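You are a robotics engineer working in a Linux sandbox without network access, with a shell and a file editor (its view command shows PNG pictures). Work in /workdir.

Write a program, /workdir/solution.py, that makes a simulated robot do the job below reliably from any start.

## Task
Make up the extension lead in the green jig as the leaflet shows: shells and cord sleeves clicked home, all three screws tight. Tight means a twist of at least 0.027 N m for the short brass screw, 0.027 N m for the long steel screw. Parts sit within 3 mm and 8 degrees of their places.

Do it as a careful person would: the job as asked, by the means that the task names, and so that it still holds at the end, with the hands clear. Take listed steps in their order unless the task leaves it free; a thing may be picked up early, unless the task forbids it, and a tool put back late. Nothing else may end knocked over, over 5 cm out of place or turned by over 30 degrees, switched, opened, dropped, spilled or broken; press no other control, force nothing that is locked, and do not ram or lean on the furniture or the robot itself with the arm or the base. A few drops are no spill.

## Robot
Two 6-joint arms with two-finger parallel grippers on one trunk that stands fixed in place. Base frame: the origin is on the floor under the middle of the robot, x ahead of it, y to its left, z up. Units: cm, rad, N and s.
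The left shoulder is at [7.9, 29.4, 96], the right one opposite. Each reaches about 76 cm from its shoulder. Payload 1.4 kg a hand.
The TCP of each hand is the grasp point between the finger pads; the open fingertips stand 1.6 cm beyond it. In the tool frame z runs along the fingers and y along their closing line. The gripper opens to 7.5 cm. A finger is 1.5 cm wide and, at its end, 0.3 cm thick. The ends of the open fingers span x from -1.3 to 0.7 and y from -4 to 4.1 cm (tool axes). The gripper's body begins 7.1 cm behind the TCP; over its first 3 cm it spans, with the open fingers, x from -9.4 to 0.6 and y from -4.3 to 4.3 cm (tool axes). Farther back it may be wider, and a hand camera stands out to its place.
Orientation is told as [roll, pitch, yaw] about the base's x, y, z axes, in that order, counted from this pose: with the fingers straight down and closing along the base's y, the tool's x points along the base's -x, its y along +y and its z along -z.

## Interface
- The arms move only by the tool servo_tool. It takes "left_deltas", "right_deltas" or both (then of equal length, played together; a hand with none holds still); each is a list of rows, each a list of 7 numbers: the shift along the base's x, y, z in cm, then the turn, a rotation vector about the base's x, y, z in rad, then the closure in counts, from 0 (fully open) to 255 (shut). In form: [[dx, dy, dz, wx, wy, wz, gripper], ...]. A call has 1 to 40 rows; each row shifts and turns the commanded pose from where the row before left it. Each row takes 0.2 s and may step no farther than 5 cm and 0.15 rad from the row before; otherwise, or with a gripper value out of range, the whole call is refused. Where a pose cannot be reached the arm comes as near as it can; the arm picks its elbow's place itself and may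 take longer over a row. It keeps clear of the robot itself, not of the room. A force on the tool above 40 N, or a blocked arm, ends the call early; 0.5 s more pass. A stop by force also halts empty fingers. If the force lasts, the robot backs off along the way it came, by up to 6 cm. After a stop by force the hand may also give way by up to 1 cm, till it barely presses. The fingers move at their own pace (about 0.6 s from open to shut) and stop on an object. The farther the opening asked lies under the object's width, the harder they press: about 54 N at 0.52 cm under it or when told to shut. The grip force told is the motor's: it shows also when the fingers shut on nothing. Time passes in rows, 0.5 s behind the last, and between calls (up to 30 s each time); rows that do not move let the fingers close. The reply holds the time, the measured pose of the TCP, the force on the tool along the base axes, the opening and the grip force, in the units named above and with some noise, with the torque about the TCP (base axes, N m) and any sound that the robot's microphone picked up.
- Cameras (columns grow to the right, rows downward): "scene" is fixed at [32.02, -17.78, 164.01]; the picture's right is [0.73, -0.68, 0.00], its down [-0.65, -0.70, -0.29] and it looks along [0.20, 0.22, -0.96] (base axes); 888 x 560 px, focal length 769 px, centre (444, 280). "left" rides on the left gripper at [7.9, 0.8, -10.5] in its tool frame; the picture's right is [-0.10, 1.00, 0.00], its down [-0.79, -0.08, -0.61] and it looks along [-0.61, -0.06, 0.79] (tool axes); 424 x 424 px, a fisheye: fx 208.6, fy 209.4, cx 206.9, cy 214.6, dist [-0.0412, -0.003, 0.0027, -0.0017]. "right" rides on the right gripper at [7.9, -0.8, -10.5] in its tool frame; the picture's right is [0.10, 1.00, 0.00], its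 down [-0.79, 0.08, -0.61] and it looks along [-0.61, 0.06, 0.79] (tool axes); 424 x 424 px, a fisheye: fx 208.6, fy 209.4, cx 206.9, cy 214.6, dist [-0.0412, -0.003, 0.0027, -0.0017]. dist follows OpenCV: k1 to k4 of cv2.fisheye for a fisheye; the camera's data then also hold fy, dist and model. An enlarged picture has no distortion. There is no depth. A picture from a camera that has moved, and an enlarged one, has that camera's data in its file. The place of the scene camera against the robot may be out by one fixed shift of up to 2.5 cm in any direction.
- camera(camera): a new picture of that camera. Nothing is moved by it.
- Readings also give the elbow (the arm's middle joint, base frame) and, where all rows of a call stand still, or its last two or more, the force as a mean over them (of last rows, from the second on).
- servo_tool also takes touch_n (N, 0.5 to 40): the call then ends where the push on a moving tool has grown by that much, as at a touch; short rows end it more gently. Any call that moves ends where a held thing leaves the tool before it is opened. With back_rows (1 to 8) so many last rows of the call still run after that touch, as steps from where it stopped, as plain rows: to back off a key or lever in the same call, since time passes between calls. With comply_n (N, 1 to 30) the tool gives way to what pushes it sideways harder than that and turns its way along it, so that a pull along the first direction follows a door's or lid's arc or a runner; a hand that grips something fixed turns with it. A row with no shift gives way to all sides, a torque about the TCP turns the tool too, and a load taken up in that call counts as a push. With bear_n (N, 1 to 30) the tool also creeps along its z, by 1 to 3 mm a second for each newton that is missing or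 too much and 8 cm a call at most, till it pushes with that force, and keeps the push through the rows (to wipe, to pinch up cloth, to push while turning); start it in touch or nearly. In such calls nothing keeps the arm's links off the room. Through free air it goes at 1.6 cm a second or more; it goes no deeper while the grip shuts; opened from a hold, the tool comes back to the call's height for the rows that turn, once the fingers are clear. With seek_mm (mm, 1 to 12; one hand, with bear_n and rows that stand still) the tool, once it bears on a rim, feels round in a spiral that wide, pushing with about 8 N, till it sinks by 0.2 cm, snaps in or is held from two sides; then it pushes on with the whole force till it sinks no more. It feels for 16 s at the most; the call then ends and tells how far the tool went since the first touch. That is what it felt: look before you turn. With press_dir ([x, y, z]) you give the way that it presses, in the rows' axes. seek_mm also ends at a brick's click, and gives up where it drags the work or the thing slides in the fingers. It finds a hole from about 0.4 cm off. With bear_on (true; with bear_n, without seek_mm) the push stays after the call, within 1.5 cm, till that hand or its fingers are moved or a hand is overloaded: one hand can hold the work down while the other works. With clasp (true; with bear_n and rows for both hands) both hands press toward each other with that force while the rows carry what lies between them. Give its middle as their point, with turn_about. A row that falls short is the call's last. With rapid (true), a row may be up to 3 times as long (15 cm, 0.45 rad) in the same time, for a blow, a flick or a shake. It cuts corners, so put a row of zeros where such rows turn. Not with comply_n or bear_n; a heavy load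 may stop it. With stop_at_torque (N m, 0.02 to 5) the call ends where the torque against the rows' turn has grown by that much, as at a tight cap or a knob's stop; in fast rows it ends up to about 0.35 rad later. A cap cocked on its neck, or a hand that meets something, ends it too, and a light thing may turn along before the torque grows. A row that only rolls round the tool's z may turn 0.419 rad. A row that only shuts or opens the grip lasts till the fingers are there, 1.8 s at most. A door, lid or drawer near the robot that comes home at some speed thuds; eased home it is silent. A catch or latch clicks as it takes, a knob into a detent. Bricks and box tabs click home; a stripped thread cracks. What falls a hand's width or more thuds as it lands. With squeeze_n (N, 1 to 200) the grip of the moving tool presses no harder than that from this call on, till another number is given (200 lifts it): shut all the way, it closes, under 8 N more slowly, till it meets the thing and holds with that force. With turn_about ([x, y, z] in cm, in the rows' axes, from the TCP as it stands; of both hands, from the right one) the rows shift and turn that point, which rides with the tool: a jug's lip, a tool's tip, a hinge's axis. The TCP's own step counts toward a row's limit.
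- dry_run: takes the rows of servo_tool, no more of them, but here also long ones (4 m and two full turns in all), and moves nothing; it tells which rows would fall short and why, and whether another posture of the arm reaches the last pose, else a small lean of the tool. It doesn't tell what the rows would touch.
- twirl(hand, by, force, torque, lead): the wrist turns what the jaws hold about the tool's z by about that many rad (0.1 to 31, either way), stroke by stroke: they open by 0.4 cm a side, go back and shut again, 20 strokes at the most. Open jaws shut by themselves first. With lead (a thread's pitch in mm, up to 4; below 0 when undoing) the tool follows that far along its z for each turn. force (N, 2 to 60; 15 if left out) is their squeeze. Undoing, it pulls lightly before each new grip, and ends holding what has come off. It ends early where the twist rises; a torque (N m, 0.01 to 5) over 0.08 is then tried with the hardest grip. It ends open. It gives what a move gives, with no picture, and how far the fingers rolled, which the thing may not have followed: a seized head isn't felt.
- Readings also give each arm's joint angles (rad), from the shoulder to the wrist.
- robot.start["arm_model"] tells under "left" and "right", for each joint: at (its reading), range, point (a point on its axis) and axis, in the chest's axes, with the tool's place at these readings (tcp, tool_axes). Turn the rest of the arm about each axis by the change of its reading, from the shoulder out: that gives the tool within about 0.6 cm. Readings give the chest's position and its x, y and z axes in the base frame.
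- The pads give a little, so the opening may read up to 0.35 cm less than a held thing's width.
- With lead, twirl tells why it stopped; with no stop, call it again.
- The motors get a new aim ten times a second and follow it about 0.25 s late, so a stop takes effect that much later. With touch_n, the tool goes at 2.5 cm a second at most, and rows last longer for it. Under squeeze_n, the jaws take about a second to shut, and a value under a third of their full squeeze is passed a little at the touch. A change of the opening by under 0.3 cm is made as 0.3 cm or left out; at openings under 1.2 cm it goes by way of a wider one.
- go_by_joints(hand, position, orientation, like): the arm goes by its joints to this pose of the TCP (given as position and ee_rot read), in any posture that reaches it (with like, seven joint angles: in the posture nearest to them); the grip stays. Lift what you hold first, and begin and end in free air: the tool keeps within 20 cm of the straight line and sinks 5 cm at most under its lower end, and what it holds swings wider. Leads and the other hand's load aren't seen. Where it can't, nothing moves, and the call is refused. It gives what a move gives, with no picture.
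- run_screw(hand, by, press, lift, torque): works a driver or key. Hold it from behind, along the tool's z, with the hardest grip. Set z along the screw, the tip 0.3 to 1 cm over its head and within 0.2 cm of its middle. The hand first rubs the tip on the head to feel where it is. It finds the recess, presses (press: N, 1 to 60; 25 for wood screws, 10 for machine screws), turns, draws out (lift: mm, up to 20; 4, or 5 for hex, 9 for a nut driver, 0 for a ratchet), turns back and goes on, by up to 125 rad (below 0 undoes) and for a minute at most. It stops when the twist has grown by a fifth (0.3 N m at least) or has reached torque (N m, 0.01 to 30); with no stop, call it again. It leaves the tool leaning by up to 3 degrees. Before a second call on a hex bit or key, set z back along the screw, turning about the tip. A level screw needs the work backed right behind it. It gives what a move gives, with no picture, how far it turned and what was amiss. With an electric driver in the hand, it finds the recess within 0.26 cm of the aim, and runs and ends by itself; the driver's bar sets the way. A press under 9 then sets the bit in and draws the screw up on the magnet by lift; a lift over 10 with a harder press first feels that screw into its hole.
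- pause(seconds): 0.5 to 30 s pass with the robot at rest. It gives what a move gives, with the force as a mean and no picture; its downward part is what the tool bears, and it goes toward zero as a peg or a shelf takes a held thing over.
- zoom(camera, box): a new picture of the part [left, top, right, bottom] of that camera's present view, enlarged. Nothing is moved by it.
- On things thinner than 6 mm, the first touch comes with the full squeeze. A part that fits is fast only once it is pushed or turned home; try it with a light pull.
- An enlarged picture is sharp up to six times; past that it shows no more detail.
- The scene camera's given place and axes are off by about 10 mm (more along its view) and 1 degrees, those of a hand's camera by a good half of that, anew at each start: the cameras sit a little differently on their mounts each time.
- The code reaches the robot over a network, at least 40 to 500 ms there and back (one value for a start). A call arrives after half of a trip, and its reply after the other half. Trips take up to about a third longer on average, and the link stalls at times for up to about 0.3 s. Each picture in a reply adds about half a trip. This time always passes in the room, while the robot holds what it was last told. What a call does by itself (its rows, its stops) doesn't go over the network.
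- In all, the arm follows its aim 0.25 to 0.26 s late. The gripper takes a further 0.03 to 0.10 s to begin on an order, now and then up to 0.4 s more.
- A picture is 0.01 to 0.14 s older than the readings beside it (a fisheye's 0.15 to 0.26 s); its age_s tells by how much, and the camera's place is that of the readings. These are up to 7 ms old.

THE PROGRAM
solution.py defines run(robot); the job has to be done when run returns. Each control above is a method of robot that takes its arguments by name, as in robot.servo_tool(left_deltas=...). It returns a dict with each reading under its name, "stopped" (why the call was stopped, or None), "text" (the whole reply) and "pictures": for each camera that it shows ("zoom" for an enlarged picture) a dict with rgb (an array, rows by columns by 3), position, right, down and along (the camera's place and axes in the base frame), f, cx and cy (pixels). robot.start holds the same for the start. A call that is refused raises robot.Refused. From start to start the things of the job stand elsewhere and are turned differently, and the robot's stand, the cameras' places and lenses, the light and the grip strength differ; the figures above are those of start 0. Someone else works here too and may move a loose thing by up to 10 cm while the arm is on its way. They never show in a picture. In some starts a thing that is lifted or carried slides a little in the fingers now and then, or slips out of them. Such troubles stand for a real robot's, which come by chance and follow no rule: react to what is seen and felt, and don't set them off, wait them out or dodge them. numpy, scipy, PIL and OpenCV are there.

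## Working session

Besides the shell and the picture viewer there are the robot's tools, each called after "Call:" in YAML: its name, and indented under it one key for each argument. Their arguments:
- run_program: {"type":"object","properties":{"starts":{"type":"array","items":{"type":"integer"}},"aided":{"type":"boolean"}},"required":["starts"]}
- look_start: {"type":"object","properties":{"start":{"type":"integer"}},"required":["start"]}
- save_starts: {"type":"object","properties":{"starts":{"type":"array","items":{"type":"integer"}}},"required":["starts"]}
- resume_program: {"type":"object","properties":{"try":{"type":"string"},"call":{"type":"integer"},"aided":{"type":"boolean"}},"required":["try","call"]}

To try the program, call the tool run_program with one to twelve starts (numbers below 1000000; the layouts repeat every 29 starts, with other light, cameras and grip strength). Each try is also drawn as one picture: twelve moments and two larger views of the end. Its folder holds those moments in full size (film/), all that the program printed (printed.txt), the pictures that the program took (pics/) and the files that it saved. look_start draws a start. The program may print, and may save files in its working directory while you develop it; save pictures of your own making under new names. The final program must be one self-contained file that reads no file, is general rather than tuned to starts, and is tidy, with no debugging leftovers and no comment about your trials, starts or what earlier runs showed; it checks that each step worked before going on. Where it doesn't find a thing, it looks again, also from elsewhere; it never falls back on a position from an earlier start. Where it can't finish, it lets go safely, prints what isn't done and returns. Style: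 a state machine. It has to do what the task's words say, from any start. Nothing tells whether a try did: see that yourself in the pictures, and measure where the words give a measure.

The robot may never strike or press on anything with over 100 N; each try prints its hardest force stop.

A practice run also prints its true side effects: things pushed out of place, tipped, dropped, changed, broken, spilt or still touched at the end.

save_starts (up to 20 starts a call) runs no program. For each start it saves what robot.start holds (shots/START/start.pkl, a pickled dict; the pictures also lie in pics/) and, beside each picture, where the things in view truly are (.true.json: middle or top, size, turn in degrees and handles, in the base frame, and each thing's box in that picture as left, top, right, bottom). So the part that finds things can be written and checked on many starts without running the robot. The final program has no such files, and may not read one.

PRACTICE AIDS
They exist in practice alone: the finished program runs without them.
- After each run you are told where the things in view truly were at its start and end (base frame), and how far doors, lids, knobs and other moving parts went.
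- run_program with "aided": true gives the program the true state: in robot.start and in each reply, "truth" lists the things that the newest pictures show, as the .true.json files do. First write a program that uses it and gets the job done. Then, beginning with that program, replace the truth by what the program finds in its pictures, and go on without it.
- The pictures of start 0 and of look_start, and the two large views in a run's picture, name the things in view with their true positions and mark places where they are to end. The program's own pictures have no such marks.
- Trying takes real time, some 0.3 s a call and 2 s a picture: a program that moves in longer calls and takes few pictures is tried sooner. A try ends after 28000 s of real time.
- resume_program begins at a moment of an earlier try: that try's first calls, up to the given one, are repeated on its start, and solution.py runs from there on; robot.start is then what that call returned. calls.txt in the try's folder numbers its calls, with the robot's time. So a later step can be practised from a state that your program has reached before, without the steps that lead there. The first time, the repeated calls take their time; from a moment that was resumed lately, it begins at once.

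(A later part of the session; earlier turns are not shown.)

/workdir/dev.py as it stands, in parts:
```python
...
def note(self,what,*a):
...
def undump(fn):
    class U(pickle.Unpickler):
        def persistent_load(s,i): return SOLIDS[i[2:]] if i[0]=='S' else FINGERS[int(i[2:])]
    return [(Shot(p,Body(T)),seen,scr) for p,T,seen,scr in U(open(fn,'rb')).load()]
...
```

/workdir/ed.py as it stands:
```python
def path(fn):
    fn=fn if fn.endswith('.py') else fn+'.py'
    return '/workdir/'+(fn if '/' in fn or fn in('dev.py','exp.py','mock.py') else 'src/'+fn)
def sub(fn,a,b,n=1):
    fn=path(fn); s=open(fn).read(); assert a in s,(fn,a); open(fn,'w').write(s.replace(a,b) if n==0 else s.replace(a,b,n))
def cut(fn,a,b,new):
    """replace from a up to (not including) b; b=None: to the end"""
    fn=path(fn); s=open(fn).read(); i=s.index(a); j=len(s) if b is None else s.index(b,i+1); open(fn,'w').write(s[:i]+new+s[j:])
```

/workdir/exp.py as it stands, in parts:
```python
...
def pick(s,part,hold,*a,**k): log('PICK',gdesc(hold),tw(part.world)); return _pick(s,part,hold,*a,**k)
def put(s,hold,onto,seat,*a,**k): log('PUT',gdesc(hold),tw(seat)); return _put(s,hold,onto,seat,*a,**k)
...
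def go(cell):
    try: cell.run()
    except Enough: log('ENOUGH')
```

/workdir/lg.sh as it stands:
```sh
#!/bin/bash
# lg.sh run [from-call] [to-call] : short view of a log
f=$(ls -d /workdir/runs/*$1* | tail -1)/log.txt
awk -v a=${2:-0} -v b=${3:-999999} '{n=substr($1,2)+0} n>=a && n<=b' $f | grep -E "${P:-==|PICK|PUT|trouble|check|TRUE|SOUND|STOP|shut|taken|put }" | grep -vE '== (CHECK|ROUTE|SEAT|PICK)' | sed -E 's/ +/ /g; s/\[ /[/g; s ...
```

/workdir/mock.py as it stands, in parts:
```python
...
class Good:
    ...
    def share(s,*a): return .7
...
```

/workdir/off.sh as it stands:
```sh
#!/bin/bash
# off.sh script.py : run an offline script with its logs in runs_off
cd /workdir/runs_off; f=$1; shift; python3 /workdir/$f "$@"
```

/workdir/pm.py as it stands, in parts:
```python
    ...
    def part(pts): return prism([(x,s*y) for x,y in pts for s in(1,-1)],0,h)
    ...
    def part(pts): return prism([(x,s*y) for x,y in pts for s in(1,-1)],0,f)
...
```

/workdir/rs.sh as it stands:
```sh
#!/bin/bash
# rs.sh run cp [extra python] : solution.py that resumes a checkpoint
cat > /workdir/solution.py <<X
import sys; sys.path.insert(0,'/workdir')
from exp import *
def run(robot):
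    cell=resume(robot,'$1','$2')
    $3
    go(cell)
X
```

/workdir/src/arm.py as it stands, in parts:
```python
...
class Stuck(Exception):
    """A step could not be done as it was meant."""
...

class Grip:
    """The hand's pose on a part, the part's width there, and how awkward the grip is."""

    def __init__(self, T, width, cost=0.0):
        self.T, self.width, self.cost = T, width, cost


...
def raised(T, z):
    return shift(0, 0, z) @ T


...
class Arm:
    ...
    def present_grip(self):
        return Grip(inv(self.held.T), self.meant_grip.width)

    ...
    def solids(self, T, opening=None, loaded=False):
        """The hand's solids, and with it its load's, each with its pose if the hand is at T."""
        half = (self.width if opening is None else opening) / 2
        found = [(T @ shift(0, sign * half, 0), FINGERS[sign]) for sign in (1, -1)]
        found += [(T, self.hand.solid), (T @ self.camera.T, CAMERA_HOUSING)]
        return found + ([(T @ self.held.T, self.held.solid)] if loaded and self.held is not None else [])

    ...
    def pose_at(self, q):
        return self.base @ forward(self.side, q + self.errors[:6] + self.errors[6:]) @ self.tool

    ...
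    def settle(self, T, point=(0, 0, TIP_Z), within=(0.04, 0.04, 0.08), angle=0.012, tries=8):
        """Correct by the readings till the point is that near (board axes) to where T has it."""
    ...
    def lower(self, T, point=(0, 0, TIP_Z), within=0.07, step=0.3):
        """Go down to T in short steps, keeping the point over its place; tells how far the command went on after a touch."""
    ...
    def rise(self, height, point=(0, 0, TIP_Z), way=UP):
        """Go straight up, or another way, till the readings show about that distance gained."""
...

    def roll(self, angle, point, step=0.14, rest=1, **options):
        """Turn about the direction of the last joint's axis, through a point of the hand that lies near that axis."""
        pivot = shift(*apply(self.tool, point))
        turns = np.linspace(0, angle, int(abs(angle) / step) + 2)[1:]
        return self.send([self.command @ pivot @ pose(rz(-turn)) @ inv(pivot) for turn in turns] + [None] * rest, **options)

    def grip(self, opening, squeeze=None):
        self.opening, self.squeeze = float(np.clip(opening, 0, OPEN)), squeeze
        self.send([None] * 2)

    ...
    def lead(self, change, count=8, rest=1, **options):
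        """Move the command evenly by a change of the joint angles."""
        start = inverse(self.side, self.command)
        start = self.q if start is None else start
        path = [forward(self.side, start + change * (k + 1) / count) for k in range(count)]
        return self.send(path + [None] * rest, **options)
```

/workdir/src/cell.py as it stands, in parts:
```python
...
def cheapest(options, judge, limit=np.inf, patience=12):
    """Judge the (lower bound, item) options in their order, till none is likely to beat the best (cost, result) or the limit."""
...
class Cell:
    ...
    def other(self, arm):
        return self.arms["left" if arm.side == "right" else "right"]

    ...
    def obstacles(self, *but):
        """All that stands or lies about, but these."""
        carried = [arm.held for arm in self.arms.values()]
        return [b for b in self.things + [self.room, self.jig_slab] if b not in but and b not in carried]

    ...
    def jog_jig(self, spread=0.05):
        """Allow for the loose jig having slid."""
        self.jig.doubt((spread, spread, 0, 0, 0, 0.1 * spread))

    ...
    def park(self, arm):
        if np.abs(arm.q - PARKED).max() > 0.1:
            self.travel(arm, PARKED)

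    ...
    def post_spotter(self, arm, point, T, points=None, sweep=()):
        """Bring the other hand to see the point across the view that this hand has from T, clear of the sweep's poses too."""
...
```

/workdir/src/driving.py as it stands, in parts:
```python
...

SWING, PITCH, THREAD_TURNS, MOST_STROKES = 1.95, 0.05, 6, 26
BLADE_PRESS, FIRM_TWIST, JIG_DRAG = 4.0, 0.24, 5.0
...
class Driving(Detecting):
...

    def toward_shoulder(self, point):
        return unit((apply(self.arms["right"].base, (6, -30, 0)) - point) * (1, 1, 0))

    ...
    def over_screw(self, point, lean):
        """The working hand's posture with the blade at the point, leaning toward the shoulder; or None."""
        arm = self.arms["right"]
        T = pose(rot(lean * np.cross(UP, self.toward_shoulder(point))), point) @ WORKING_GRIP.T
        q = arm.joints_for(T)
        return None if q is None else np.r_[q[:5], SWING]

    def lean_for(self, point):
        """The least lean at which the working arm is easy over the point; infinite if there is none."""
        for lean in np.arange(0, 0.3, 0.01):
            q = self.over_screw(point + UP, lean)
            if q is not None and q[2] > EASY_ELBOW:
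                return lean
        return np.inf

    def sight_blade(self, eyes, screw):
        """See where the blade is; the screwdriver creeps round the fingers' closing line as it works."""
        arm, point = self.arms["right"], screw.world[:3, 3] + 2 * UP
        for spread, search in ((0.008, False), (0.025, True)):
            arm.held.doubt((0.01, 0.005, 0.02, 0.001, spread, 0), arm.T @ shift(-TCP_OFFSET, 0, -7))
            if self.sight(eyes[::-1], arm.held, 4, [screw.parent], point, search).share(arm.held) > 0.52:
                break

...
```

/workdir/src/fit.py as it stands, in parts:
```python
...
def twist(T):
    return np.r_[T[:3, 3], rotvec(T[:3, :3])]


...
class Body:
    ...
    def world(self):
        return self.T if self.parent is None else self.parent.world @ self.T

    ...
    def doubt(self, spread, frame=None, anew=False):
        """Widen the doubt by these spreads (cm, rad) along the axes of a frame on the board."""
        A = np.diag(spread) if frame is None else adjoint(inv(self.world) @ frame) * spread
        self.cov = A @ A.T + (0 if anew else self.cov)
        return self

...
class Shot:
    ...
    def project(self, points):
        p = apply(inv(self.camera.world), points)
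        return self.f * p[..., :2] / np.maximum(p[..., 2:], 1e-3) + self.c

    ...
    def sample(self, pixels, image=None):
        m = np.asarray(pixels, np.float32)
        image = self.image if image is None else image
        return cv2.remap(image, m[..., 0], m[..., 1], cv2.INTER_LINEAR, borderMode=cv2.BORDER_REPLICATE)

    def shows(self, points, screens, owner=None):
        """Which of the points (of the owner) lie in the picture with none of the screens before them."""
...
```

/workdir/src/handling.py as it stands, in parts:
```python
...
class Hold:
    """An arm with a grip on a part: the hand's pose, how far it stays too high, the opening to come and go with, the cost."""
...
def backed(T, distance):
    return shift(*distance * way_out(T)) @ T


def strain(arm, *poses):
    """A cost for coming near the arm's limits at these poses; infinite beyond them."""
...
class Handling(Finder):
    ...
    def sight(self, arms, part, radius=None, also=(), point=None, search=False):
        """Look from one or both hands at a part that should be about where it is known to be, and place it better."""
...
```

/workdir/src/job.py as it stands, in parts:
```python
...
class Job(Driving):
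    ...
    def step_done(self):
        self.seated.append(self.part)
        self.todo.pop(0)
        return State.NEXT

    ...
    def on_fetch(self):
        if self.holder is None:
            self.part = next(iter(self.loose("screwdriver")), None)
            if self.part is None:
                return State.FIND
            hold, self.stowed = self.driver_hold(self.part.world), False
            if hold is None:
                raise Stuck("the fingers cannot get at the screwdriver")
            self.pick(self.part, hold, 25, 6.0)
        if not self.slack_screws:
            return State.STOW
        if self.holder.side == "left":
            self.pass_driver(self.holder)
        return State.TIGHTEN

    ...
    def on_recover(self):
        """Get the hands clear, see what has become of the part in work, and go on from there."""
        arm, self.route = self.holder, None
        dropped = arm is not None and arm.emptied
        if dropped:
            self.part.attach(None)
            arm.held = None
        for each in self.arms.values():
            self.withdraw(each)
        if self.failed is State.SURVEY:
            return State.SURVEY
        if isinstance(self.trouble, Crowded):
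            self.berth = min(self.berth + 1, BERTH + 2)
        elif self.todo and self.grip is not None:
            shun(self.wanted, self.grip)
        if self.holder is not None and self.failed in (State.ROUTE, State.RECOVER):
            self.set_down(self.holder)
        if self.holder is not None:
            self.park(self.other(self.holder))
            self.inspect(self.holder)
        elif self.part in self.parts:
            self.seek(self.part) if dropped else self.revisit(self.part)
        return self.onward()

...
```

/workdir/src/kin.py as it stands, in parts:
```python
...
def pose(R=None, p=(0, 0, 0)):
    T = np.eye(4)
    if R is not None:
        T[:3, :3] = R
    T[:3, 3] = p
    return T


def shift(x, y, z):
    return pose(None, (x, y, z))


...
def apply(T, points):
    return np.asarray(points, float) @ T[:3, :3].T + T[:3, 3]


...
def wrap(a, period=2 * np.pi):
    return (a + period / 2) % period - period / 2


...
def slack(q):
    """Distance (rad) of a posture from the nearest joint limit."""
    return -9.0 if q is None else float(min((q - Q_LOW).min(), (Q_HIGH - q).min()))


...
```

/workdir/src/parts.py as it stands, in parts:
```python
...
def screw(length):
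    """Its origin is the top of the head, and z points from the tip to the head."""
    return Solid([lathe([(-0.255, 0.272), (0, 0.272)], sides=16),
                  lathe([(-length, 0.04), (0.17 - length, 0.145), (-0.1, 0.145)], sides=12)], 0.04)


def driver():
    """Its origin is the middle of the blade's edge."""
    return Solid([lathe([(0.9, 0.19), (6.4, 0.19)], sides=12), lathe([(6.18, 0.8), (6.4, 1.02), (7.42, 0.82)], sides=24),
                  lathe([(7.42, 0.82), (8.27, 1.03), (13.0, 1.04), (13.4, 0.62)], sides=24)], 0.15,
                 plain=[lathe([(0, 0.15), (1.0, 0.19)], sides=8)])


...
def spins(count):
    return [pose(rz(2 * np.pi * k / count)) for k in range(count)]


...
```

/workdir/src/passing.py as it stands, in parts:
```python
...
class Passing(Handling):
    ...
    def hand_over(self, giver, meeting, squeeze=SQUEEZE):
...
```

View /workdir/pics/a.png

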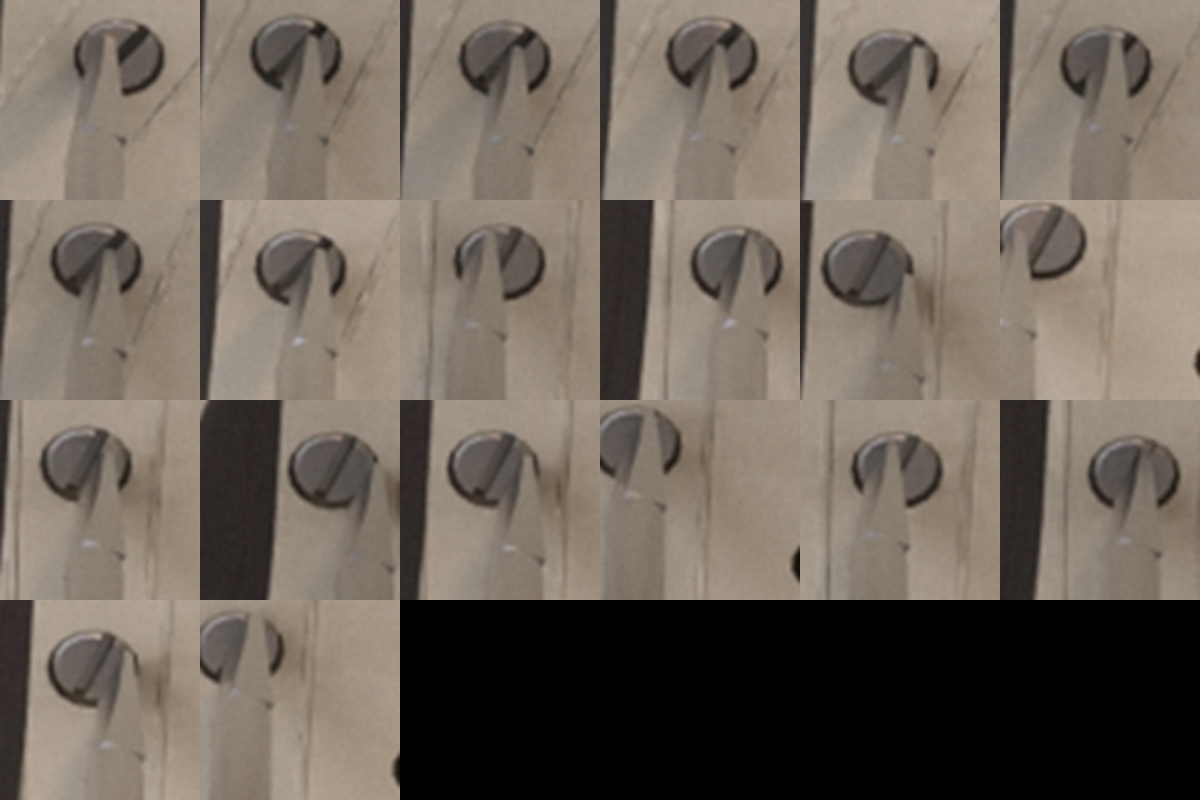

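```bash
cd /workdir; python3 - <<'X'
from ed import *
cut('arm','    def roll(self, angle, point','    def grip(','''    def roll(self, angle, step=0.14, rest=1, **options):
        """Turn the last joint alone."""
        return self.lead(np.array([0, 0, 0, 0, 0, angle]), int(abs(angle) / step) + 1, rest, **options)

''')
cut('driving','SWING, PITCH','    def toward_shoulder','''SWING, PITCH, THREAD_TURNS, MOST_STROKES = 1.95, 0.05, 6, 40
BLADE_PRESS, SLIDE_PRESS, SLIDE_PUSH, FIRM_TWIST, JIG_DRAG = 4.0, 2.5, 3.5, 0.16, 5.0
EASY_ELBOW, EASY_LEAN, MOST_LEAN, MOST_DRAG = 0.8, 0.08, 0.125, 4.5
BLADE_GUESSES = np.radians([0, 0, 10, -10, -10, 10, 0, 0, 22, -22, -22, 22, 60, 60, -60, -60, 40, -40, -40, 40, 90, 90])


def slot_angle(shots, head, screens):
    """The direction on the board along which the pictures of a screw's head are most even."""
    x, y = np.mgrid[-0.2:0.2:27j, -0.2:0.2:27j].reshape(2, -1)
    disc = np.c_[x, y, 0 * x][np.hypot(x, y) < 0.2]
    angles, scores = np.radians(np.arange(0, 180, 2)), np.zeros(90)
    for shot in shots:
        points = disc[shot.shows(head + disc, screens)]
        if len(points) > len(disc) / 3:
            grey, plane = shot.sample(shot.project(head + points)[None])[0].mean(1), points + UP
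            grey = grey - plane @ np.linalg.lstsq(plane, grey, rcond=None)[0]
            for k, angle in enumerate(angles):
                lanes = np.round((points @ (-np.sin(angle), np.cos(angle), 0) + 0.21) / 0.03).astype(int)
                scores[k] += (np.bincount(lanes, grey) ** 2 / (np.bincount(lanes) + 2)).sum() / (grey @ grey + 4 * len(grey))
    return angles[np.argmax(sum(np.roll(scores, k) * (3 - abs(k)) for k in range(-2, 3)))]


class Driving(Detecting):
    def driver_hold(self, P, grips):
        """The left hand's Hold on the screwdriver standing at P, by the best of these grips; or None."""
        arm, things = self.arms["left"], [b for b in self.obstacles() if b.solid is not SOLIDS["screwdriver"]]

        def judge(item):
            cost, grip = item
            room = min(gap(arm.solids(T, 4.0), things, 1) for T in (P @ grip.T, backed(P @ grip.T, HOVER)))
            return room > 0.2 and (cost + 1 - room, Hold(arm, grip, P @ grip.T, 0.1, 4.0, cost))

        costs = [grip.cost + strain(arm, P @ grip.T, raised(P @ grip.T, 6), backed(P @ grip.T, HOVER)) for grip in grips]
        return cheapest([(cost, (cost, grip)) for cost, grip in zip(costs, grips)], judge)[1]

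    def fetch_driver(self, driver):
        """Take the screwdriver with the left hand, by two flats of its six-sided handle if it can be."""
        hold = self.driver_hold(driver.world, [Grip(S @ FETCHING_GRIP.T, FETCHING_GRIP.width, 2.0 * (k % 6 > 0)) for k, S in enumerate(spins(36))])
        if hold is None:
            raise Stuck("the fingers cannot get at the screwdriver")
        self.pick(driver, hold, 25, 6.0)

    def pass_driver(self, giver):
        """Pass the screwdriver between the fetching hand and the working hand."""
        give, take = (FETCHING_GRIP, WORKING_GRIP) if giver.side == "left" else (WORKING_GRIP, FETCHING_GRIP)
        for turn in (0, 0.2, -0.2):
            grip = Grip(giver.meant_grip.T @ inv(give.T) @ pose(rz(np.pi + turn)) @ take.T, take.width)
            meeting = self.meeting(giver.held, giver, giver.present_grip(), grip, 0.2)
            if meeting is not None:
                return self.hand_over(giver, meeting, 200 if take is WORKING_GRIP else 25)
        raise Stuck("the screwdriver cannot be passed as it is held")

    def stow_driver(self):
        """Stand the screwdriver, which the left hand holds, in its holder, turned as it was if it can be."""
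        home, held = HOMES["screwdriver"], self.arms["left"].meant_grip
        hold = self.driver_hold(home, [Grip(S @ held.T, held.width, 3 * np.linalg.norm(twist(S))) for S in spins(36)])
        if hold is None:
            raise Stuck("the screwdriver's holder is out of reach")
        self.put(hold, self.board, hold.T @ inv(held.T), DRIVER_STAND[2] + 0.05)

''')
cut('driving','    def sight_blade(',None,'''    def blade_over(self, point, axis):
        """The working hand's pose with the blade at the point and the roll axis in that direction."""
        arm = self.arms["right"]
        return pose(rot(np.cross(arm.T[:3, 2], axis)), point) @ pose(None, -arm.held.world[:3, 3]) @ arm.T

    def hover_blade(self, eyes, screw, axis, roll):
        """Hold the blade over the screw at that roll and see it anew, for it creeps in the grip; tells the slot's angle."""
        arm, head = self.arms["right"], screw.world[:3, 3]
        arm.roll(roll - arm.q[5], stop_at_torque=0.1)
        arm.settle(self.blade_over(head + 0.6 * UP, axis), arm.held.T[:3, 3], within=(0.15, 0.15, 0.2), angle=0.025)
        for spread, search in ((0.008, False), (0.025, True)):
            arm.held.doubt((0.01, 0.005, 0.02, 0.001, spread, 0), arm.T @ shift(-TCP_OFFSET, 0, -7))
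            fit = self.sight(eyes, arm.held, 4, [screw.parent], head + 2 * UP, search)
            if fit.share(arm.held) > 0.5:
                break
        if np.hypot(*arm.held.T[:2, 3] + (TCP_OFFSET, 0)) > 1.0:
            raise Askew("the screwdriver sits askew in the grip")
        return slot_angle([view[0] for view in fit.views], screw.world[:3, 3], [arm.held] + arm.fingers)

    def land_blade(self, point, axis, press):
        """Set the blade on a point and bear on it; tells by how much the joints are led on."""
        arm = self.arms["right"]
        tip = arm.held.T[:3, 3]
        arm.settle(self.blade_over(point + 0.25 * UP, axis), tip, within=(0.06, 0.06, 0.15), angle=0.025, tries=5)
        arm.lower(self.blade_over(point - 0.08 * UP, axis), tip, 0.05, 0.2)
        led = arm.give(-press * UP, tip)
        arm.lead(led, 4, 1)
        return led

    def slide_in(self, point, axis, way):
        """Set the blade beside the slot and slide it across, so that it drops in; tells by how much the joints are led on."""
        arm = self.arms["right"]
        led = self.land_blade(point - 0.14 * way, axis, SLIDE_PRESS)
        push, more = (arm.give(force, arm.held.T[:3, 3]) for force in (SLIDE_PUSH * way, -2 * UP))
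        arm.lead(push, 12)
        arm.lead(more - push, 5)
        return led + more

    def stands_firm(self):
        """Turn on in short steps; tells whether the screw withstands a firm twist of the blade."""
        arm = self.arms["right"]
        start, felt = arm.q[5], 0
        while felt < 2 and arm.q[5] > start - 0.15:
            before = arm.q[5]
            arm.roll(-0.013, rest=3)
            self.note("twist", arm.q[5] - start, arm.torque[2])
            felt = felt + 1 if arm.torque[2] > FIRM_TWIST else 0
            start += max(0, arm.q[5] - before + 0.007)
        arm.roll(0.035)
        return felt == 2

    def turn_screw(self, screw, led, angle, pace):
        """Turn the blade that bears on the screw, and lift it off; tells whether the screw stood firm."""
        arm, firm = self.arms["right"], False
        before = arm.q[5]
        stopped = angle > 0 and arm.roll(-min(angle, before + SWING), pace, stop_at_torque=0.1)
        turns = screw.turns + (before - arm.q[5]) / (2 * np.pi)
        screw.T, screw.turns = raised(screw.T, PITCH * (min(screw.turns, THREAD_TURNS) - min(turns, THREAD_TURNS))), turns
        self.note("stroke", turns, arm.q[5], arm.held.world[:3, 3] - screw.world[:3, 3], arm.held.T[:2, 3] + (TCP_OFFSET, 0), arm.width)
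        if stopped:
            arm.lead(led, 4, 1)
            firm = self.stands_firm()
        arm.lead(-led, 3, 0)
        arm.rise(0.8, arm.held.T[:3, 3])
        self.jog_jig(0.05)
        return firm

    def tighten(self, screw):
        """Run the screw down by the blade's friction, stroke by stroke; where it stays, find the slot and twist it tight."""
        arm, point = self.arms["right"], screw.world[:3, 3]
        q = self.over_screw(point + 1.2 * UP, min(self.lean_for(point), MOST_LEAN + 0.03))
        if slack(q) < 0:
            raise Stuck("the %s is out of reach" % screw.kind)
        self.go(arm, arm.pose_at(q))
        sweep = [arm.pose_at(np.r_[q[:5], roll]) for roll in np.linspace(-SWING, SWING, 9)]
        eyes, axis = [self.other(arm)] * self.post_spotter(arm, point, sweep[-1], sweep=sweep) + [arm], sweep[-1][:3, 2]
        self.sight(eyes[::-1], arm.held, 8, [screw.parent], point + 4 * UP, search=True)
        last, tries, roll = None, 0, SWING
        for _ in range(MOST_STROKES):
            slot = self.hover_blade(eyes, screw, axis, roll)
            stays, last = last is not None and abs(wrap(slot - last, np.pi)) < 0.35, slot
            self.note("slot", np.degrees(slot), stays)
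            if stays and screw.turns > THREAD_TURNS - 1:
                blade = np.arctan2(*arm.held.world[1::-1, 0]) + BLADE_GUESSES[tries % len(BLADE_GUESSES)]
                roll, tries = 0.2 + wrap(arm.q[5] + slot - blade - 0.2, np.pi), tries + 1
                if abs(roll - arm.q[5]) > 0.5:
                    self.hover_blade(eyes, screw, axis, roll)
                else:
                    arm.roll(roll - arm.q[5])
                led = self.slide_in(screw.world[:3, 3], axis, rz(slot) @ (0, (-1) ** tries, 0))
                firm = self.turn_screw(screw, led, 0.7, 0.04)
            else:
                led, roll = self.land_blade(screw.world[:3, 3], axis, BLADE_PRESS), SWING
                centred = np.linalg.norm((arm.held.world - screw.world)[:2, 3]) < 0.25
                firm = self.turn_screw(screw, led, 2 * SWING * centred, 0.07 if stays or screw.turns > THREAD_TURNS - 1.5 else 0.14)
            if firm and screw.turns > THREAD_TURNS - 1.5:
                return
        raise Stuck("the %s does not come tight" % screw.kind)
''')
sub('arm','class Grip:','''class Askew(Stuck):
    """A tool has to be taken anew."""


class Grip:''')
sub('job','''            hold, self.stowed = self.driver_hold(self.part.world), False
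            if hold is None:
                raise Stuck("the fingers cannot get at the screwdriver")
            self.pick(self.part, hold, 25, 6.0)
''','''            self.stowed = False
            self.fetch_driver(self.part)
''')
sub('job','''        if self.holder is not None:
            self.park(self.other(self.holder))
''','''        if isinstance(self.trouble, Askew):
            self.pass_driver(self.holder)
        elif self.holder is not None:
            self.park(self.other(self.holder))
''')
sub('job','''        self.seated.append(self.part)
''','''        if self.part.kind.endswith("screw"):
            self.part.T = self.seat
        self.seated.append(self.part)
''')
X
cat > t7.py <<'X'
from dev import *
import driving
for run,rng,ex in (('067',range(1,29),0),('062',range(2,16),0)):
    d=glob.glob('/workdir/runs/'+run+'*')[0]; out=[]
    for n in rng:
        try: V=undump(d+'/dbg/%04d.pkl'%n)
        except FileNotFoundError: continue
        lid=[b for b in V[0][1] if b.solid is SOLIDS['cream upper shell']][0]; scr=[b for b in V[0][2] if b.solid is SOLIDS['screwdriver']]
        z=1.07 if run=='067' else max(1.07,1.37-.031*(n-2))
        h=apply(lid.world,(.9,0,z))
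        out.append('/'.join('%.0f'%(np.degrees(driving.slot_angle(s,h,scr))-90) for s in ([V[0][0]],[V[1][0]],[V[0][0],V[1][0]])))
    print(run,' '.join(out))
X
./off.sh t7.py
```

```text
067 -4/-6/-6 -4/-6/-4 -24/-18/-20 -24/-18/-20 -22/-20/-20 -22/-20/-20 -22/-20/-20 -20/-18/-20 -20/-18/-18 -20/-18/-18 -18/-20/-20 -18/-20/-18 -26/-24/-24 -26/-24/-26 -28/-24/-26 -30/-24/-26 -30/82/-30 -30/-24/-26 -24/-24/-24 -22/-22/-22 -24/-24/-24 -24/-18/-20 -24/-24/-24 -26/-24/-24 -26/-24/-26 -28/-24/-26 -22/-22/-22 -26/-24/-24
062 -20/-24/-22 -70/-64/-68 74/72/74 32/28/30 -16/-16/-16 -60/-56/-58 68/84/80 44/42/42 -4/0/0 -4/0/0 -8/-4/-6 -10/-6/-8 -10/-8/-8 -4/-12/-8
```

```bash
cd /workdir; python3 - <<'X'
from ed import *
cut('driving','        start, felt = arm.q[5], 0','    def turn_screw','''        felt = 0
        for _ in range(12):
            arm.roll(-0.013, rest=3)
            self.note("twist", arm.q[5], arm.torque[2])
            felt = felt + 1 if arm.torque[2] > FIRM_TWIST else 0
            if felt == 2:
                break
        arm.roll(0.035)
        return felt == 2

''')
X
./rs.sh 061 1513 "LIMIT[:]=[1800,'FIND','RECOVER']; [setattr(s,'T',shift(min((-1.9,.9,-.46),key=lambda x:abs(x-s.T[0,3])),0,1.37 if 'steel' in s.kind else .9)) for s in cell.slack_screws]"
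```

```text
(no output)
```

Call:
resume_program:
  try: "061_start0"
  call: 1513
  aided: true

```text
start 0: the program ran to its end; ended at 5549 s after 1401 calls; force stops 0; side effects: none; picture: runs/068_start0/film.png
truly, at the start (base frame, cm): brass prong middle [51.5, 6.3, 73.3], turned 98.0 degrees; brass contact rail middle [49.3, 27.2, 72.2], turned 156.0 degrees; brass prong middle [46.6, 7.3, 73.3], turned 139.0 degrees; brass contact rail middle [48.4, 12.8, 73.5], turned 2.0 degrees; white lower shell middle [60.8, 4.5, 74.0], turned -90.0 degrees; cream lower shell middle [61.0, 13.5, 74.0], turned -90.0 degrees; white upper shell middle [54.6, 4.5, 74.0], turned -90.0 degrees; cream upper shell middle [54.3, 13.5, 73.6], turned -90.0 degrees; white cord sleeve middle [57.0, -21.1, 74.0], turned -90.0 degrees; black cord sleeve middle [51.2, -21.6, 74.0], turned -90.0 degrees; long steel screw middle [55.1, 21.5, 73.2], turned 63.0 degrees; long steel screw middle [42.3, 21.3, 72.2], turned 157.0 degrees; yellow flat screwdriver middle [60.1, 21.8, 79.7], turned -90.0 degrees; green jig middle [53.8, -7.0, 74.4], turned -90.0 degrees; lead work board middle [53.8, -10.0, 74.6], turned -90.0 degrees; short grey cord middle [53.8, -34.6, 73.3]
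truly, at the end (base frame, cm): brass prong middle [53.7, -8.4, 75.0], turned -93.0 degrees; brass contact rail middle [49.8, -7.8, 75.2], turned -92.0 degrees; brass prong middle [55.6, -8.4, 75.0], turned -92.0 degrees; white lower shell middle [54.6, -10.6, 74.8], turned -91.0 degrees; cream lower shell middle [48.8, -8.2, 74.9], turned -92.0 degrees; white upper shell middle [54.6, -10.6, 75.5], turned -92.0 degrees; cream upper shell middle [48.8, -8.2, 75.9], turned -92.0 degrees; white cord sleeve middle [54.5, -12.0, 75.2], turned -93.0 degrees; black cord sleeve middle [48.7, -13.1, 75.3], turned -87.0 degrees; short brass screw middle [54.6, -10.2, 75.3], turned 136.0 degrees; yellow flat screwdriver middle [58.4, 18.5, 74.0], turned 99.0 degrees; orange tester screwdriver middle [68.0, 25.1, 72.6], turned -12.0 degrees; white plug middle [72.2, 22.9, 74.0], turned 161.0 degrees; white plug middle [72.8, 19.1, 73.3], turned -151.0 degrees; three-way socket block middle [68.7, 37.3, 73.0], turned -171.0 degrees; white plug middle [76.5, 25.7, 73.4], turned 137.0 degrees
truly, parts that move: outlet switch turns from -12 (shut) to 12 (open) degrees: -12 at the start, -12 to -12 on the way, -12 at the end
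```

```bash
cd /workdir; P='stroke|twist|==|slot|STUCK|SOUND|trouble|taken|shut|put|seat' W=110 ./lg.sh 068 | awk '/ slot /{s=$3" "$4; next} /twist/{printf "%s ",$4; next} {print $0, s; s=""}' | head -100; tail -5 runs/068*/printed.txt
```

```text
[1513] == FETCH real 143 cpu 2 
[1527] shut [0.058 -0.053 -0.02 -0.001 -0.002 0. ] 1.88 1.9 26.9 
[1550] taken [0.019 0.016 0.046 0.002 -0.002 -0.001] 1.48 1.66 53.8 
[1552] == TIGHTEN real 199 cpu 27 
[1579] stroke 0.62 -1.941 [-0.146 -0.16 -0.108] [0.122 -0.015] 1.48 64.0 False
[1591] stroke 1.241 -1.951 [-0.122 -0.156 -0.245] [0.121 -0.007] 1.48 22.0 False
[1612] stroke 1.861 -1.947 [0.015 -0.083 -0.122] [0.115 -0.004] 1.48 162.0 False
[1633] stroke 2.481 -1.942 [-0.03 -0.319 -0.081] [0.099 -0.007] 1.48 116.0 False
[1653] stroke 3.101 -1.951 [-0.209 -0.095 -0.098] [0.111 -0.009] 1.48 72.0 False
[1669] stroke 3.721 -1.945 [0.024 -0.178 -0.245] [0.102 -0.004] 1.48 30.0 False
[1684] stroke 4.341 -1.95 [-0.149 -0.153 -0.099] [0.106 -0.006] 1.48 164.0 False
[1700] stroke 4.961 -1.948 [-0.05 -0.271 -0.103] [0.089 -0.01 ] 1.48 120.0 False
[1729] stroke 5.58 -1.947 [-0.101 -0.286 -0.159] [0.11 -0.006] 1.48 76.0 False
[1755] stroke 6.2 -1.944 [-0.148 0.081 -0.126] [0.126 -0.017] 1.48 32.0 False
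[1774] stroke 6.818 -1.943 [-0.221 -0.054 -0.105] [0.125 -0.024] 1.48 78.0 False
[1807] stroke 6.928 -0.971 [-0.229 0.166 -0.101] [0.141 -0.024] 1.48 76.0 True
[1831] stroke 7.038 -0.95 [-0.088 -0.056 -0.09 ] [0.141 -0.036] 1.48 78.0 True
[1856] stroke 7.148 -1.096 [-0.17 -0.062 -0.114] [0.17 -0.046] 1.48 80.0 True
[1879] stroke 7.258 -0.747 [-0.068 0.078 -0.101] [0.178 -0.052] 1.48 80.0 True
[1897] stroke 7.306 -0.532 [-0.011 -0.019 -0.078] [0.093 -0.017] 1.48 70.0 True
0.1 0.141 0.24 0.25 [1906] == NEXT real 486 cpu 61 
[1906] == FETCH real 486 cpu 61 
[1906] == TIGHTEN real 486 cpu 61 
[1928] stroke 0.619 -1.936 [-0.078 -0.176 -0.076] [0.128 -0.041] 1.48 112.0 False
[1945] stroke 1.239 -1.944 [-0.086 -0.117 -0.055] [0.095 -0.043] 1.48 70.0 False
[1968] stroke 1.857 -1.947 [-0.038 -0.195 -0.243] [0.072 -0.044] 1.48 28.0 False
[1982] stroke 2.476 -1.948 [-0.228 -0.077 -0.11 ] [0.064 -0.041] 1.48 164.0 False
[2010] stroke 3.096 -1.944 [0.006 -0.097 -0.123] [0.045 -0.031] 1.48 122.0 False
[2032] stroke 3.715 -1.946 [0.184 -0.112 -0.1 ] [0.012 -0.032] 1.48 78.0 False
[2052] stroke 4.335 -1.948 [-0.035 -0.04 -0.127] [0.003 -0.031] 1.48 36.0 False
[2071] stroke 4.955 -1.943 [0.051 -0.149 -0.103] [-0.013 -0.029] 1.48 170.0 False
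[2098] stroke 5.574 -1.943 [0.006 -0.138 -0.122] [-0.022 -0.021] 1.48 130.0 False
[2123] stroke 6.191 -1.941 [-0.123 0.084 -0.092] [-0.014 -0.018] 1.48 86.0 False
[2144] stroke 6.811 -1.947 [-0.02 0.107 -0.056] [-0.017 -0.017] 1.48 128.0 False
[2169] stroke 6.869 0.243 [0.18 0.12 -0.088] [-0.007 -0.018] 1.48 130.0 True
0.153 0.174 0.194 [2176] == NEXT real 725 cpu 85 
[2176] == FETCH real 725 cpu 85 
[2176] == TIGHTEN real 725 cpu 85 
[2205] stroke 0.619 -1.931 [-0.095 -0.185 -0.038] [0.042 -0.018] 1.48 60.0 False
[2236] stroke 1.238 -1.948 [-0.013 0.069 -0.069] [0.019 -0.018] 1.48 84.0 False
[2261] stroke 1.853 -1.937 [-0.191 -0.149 -0.206] [0.057 -0.031] 1.48 140.0 False
[2281] stroke 2.47 -1.937 [-0.28 -0.182 -0.154] [0.002 -0.03 ] 1.48 158.0 True
[2308] stroke 3.088 -1.942 [-0.041 -0.363 -0.02 ] [-0.002 -0.036] 1.48 154.0 True
[2334] stroke 3.706 -1.946 [-0.049 -0.326 0.005] [0.028 -0.046] 1.48 90.0 False
[2356] stroke 4.323 -1.94 [-0.017 -0.211 0.05 ] [0.037 -0.049] 1.48 72.0 True
[2376] stroke 4.94 -1.938 [-0.178 -0.34 -0.071] [0.037 -0.05 ] 1.48 74.0 True
[2396] stroke 5.558 -1.938 [-0.304 -0.236 0.012] [0.034 -0.064] 1.48 158.0 False
[2430] stroke 5.668 0.484 [0.007 -0.147 -0.071] [-0.047 -0.032] 1.48 156.0 True
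[2459] stroke 6.166 -1.941 [0.062 -0.169 0.08 ] [-0.078 -0.004] 1.48 88.0 False
[2501] stroke 6.276 -0.347 [0.048 -0.095 -0.116] [-0.058 0.015] 1.48 108.0 True
[2525] stroke 6.637 -1.933 [-0.154 -0.03 -0.091] [-0.121 0.012] 1.48 76.0 False
[2551] stroke 7.255 -1.934 [0.127 -0.186 -0.11 ] [-0.083 -0.016] 1.48 154.0 False
[2581] stroke 7.365 0.379 [0.85 1.194 -1.552] [-0.213 -0.016] 1.48 160.0 True
[2617] stroke 7.476 0.883 [0.087 0.176 -0.129] [-0.207 0.01 ] 1.48 170.0 True
[2650] stroke 7.586 0.787 [-0.013 -0.049 -0.152] [-0.215 0.007] 1.48 164.0 True
[2675] stroke 8.132 -1.943 [0.081 -0.176 -0.14 ] [-0.252 0.023] 1.48 134.0 False
[2712] stroke 8.242 0.203 [0.102 0.044 -0.136] [-0.302 0.022] 1.48 150.0 True
[2740] stroke 8.691 -1.935 [0.179 -0.121 -0.044] [-0.414 0.014] 1.48 94.0 False
[2766] stroke 9.307 -1.94 [-0.057 -0.11 -0.201] [-0.299 0.007] 1.48 176.0 False
[2787] stroke 9.924 -1.937 [0.018 -0.149 -0.048] [-0.295 -0.001] 1.48 150.0 False
[2820] stroke 10.036 0.647 [-0.035 -0.162 -0.193] [-0.337 0.027] 1.48 166.0 True
[2845] stroke 10.377 -0.805 [0.023 -0.062 -0.052] [-0.396 0.046] 1.48 122.0 False
0.089 0.089 0.158 0.178 0.188 [2854] == NEXT real 1374 cpu 149 
[2854] == STOW real 1374 cpu 149 
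[2876] taken [0.068 -0.014 -0.012 0.002 0.008 0.001] 1.9 1.9 20.7 
[2910] put (array([-0.103, 0.623, -4.357]), array([0.03 , 0.008, 0.002])) [-1.006 3.694 0.441] 
[2914] trouble the screwdriver is not where it was 
[2914] == RECOVER real 1431 cpu 163 
```

```bash
cd /workdir; ls; wc -l src/*.py
```

```text
__pycache__
a2.py
a3.py
an.py
big.py
cal1.py
cal2.py
cal3.py
cams1.pkl
cams2.pkl
cams3.pkl
crop.py
dbg.py
dev.py
ed.py
exp.py
finger.pkl
finger2.pkl
fit5.pkl
hm.py
last.sh
lg.sh
mock.py
mont.py
objs.pkl
off.sh
olddbg.py
oldfit.py
pfit.py
pics
plot.py
pm.py
reg1.py
reg2.py
reg3.py
reg4.py
reg5.py
replay.py
rs.sh
runs
runs_off
shots
show.py
solution.py
src
start0
study.py
t1.py
t10.py
t2.py
t3.py
t4.py
t5.py
t6.py
t7.py
t8.py
t9.py
tru.py
v1.py
v2.py
v3.py
v4.py
v5.py
v6.py
   306 src/arm.py
   360 src/cell.py
   281 src/detect.py
   211 src/driving.py
   422 src/fit.py
    87 src/grips.py
    39 src/hand.py
   232 src/handling.py
   258 src/job.py
   138 src/kin.py
   171 src/parts.py
   130 src/passing.py
   237 src/plan.py
    69 src/search.py
  2941 total
```

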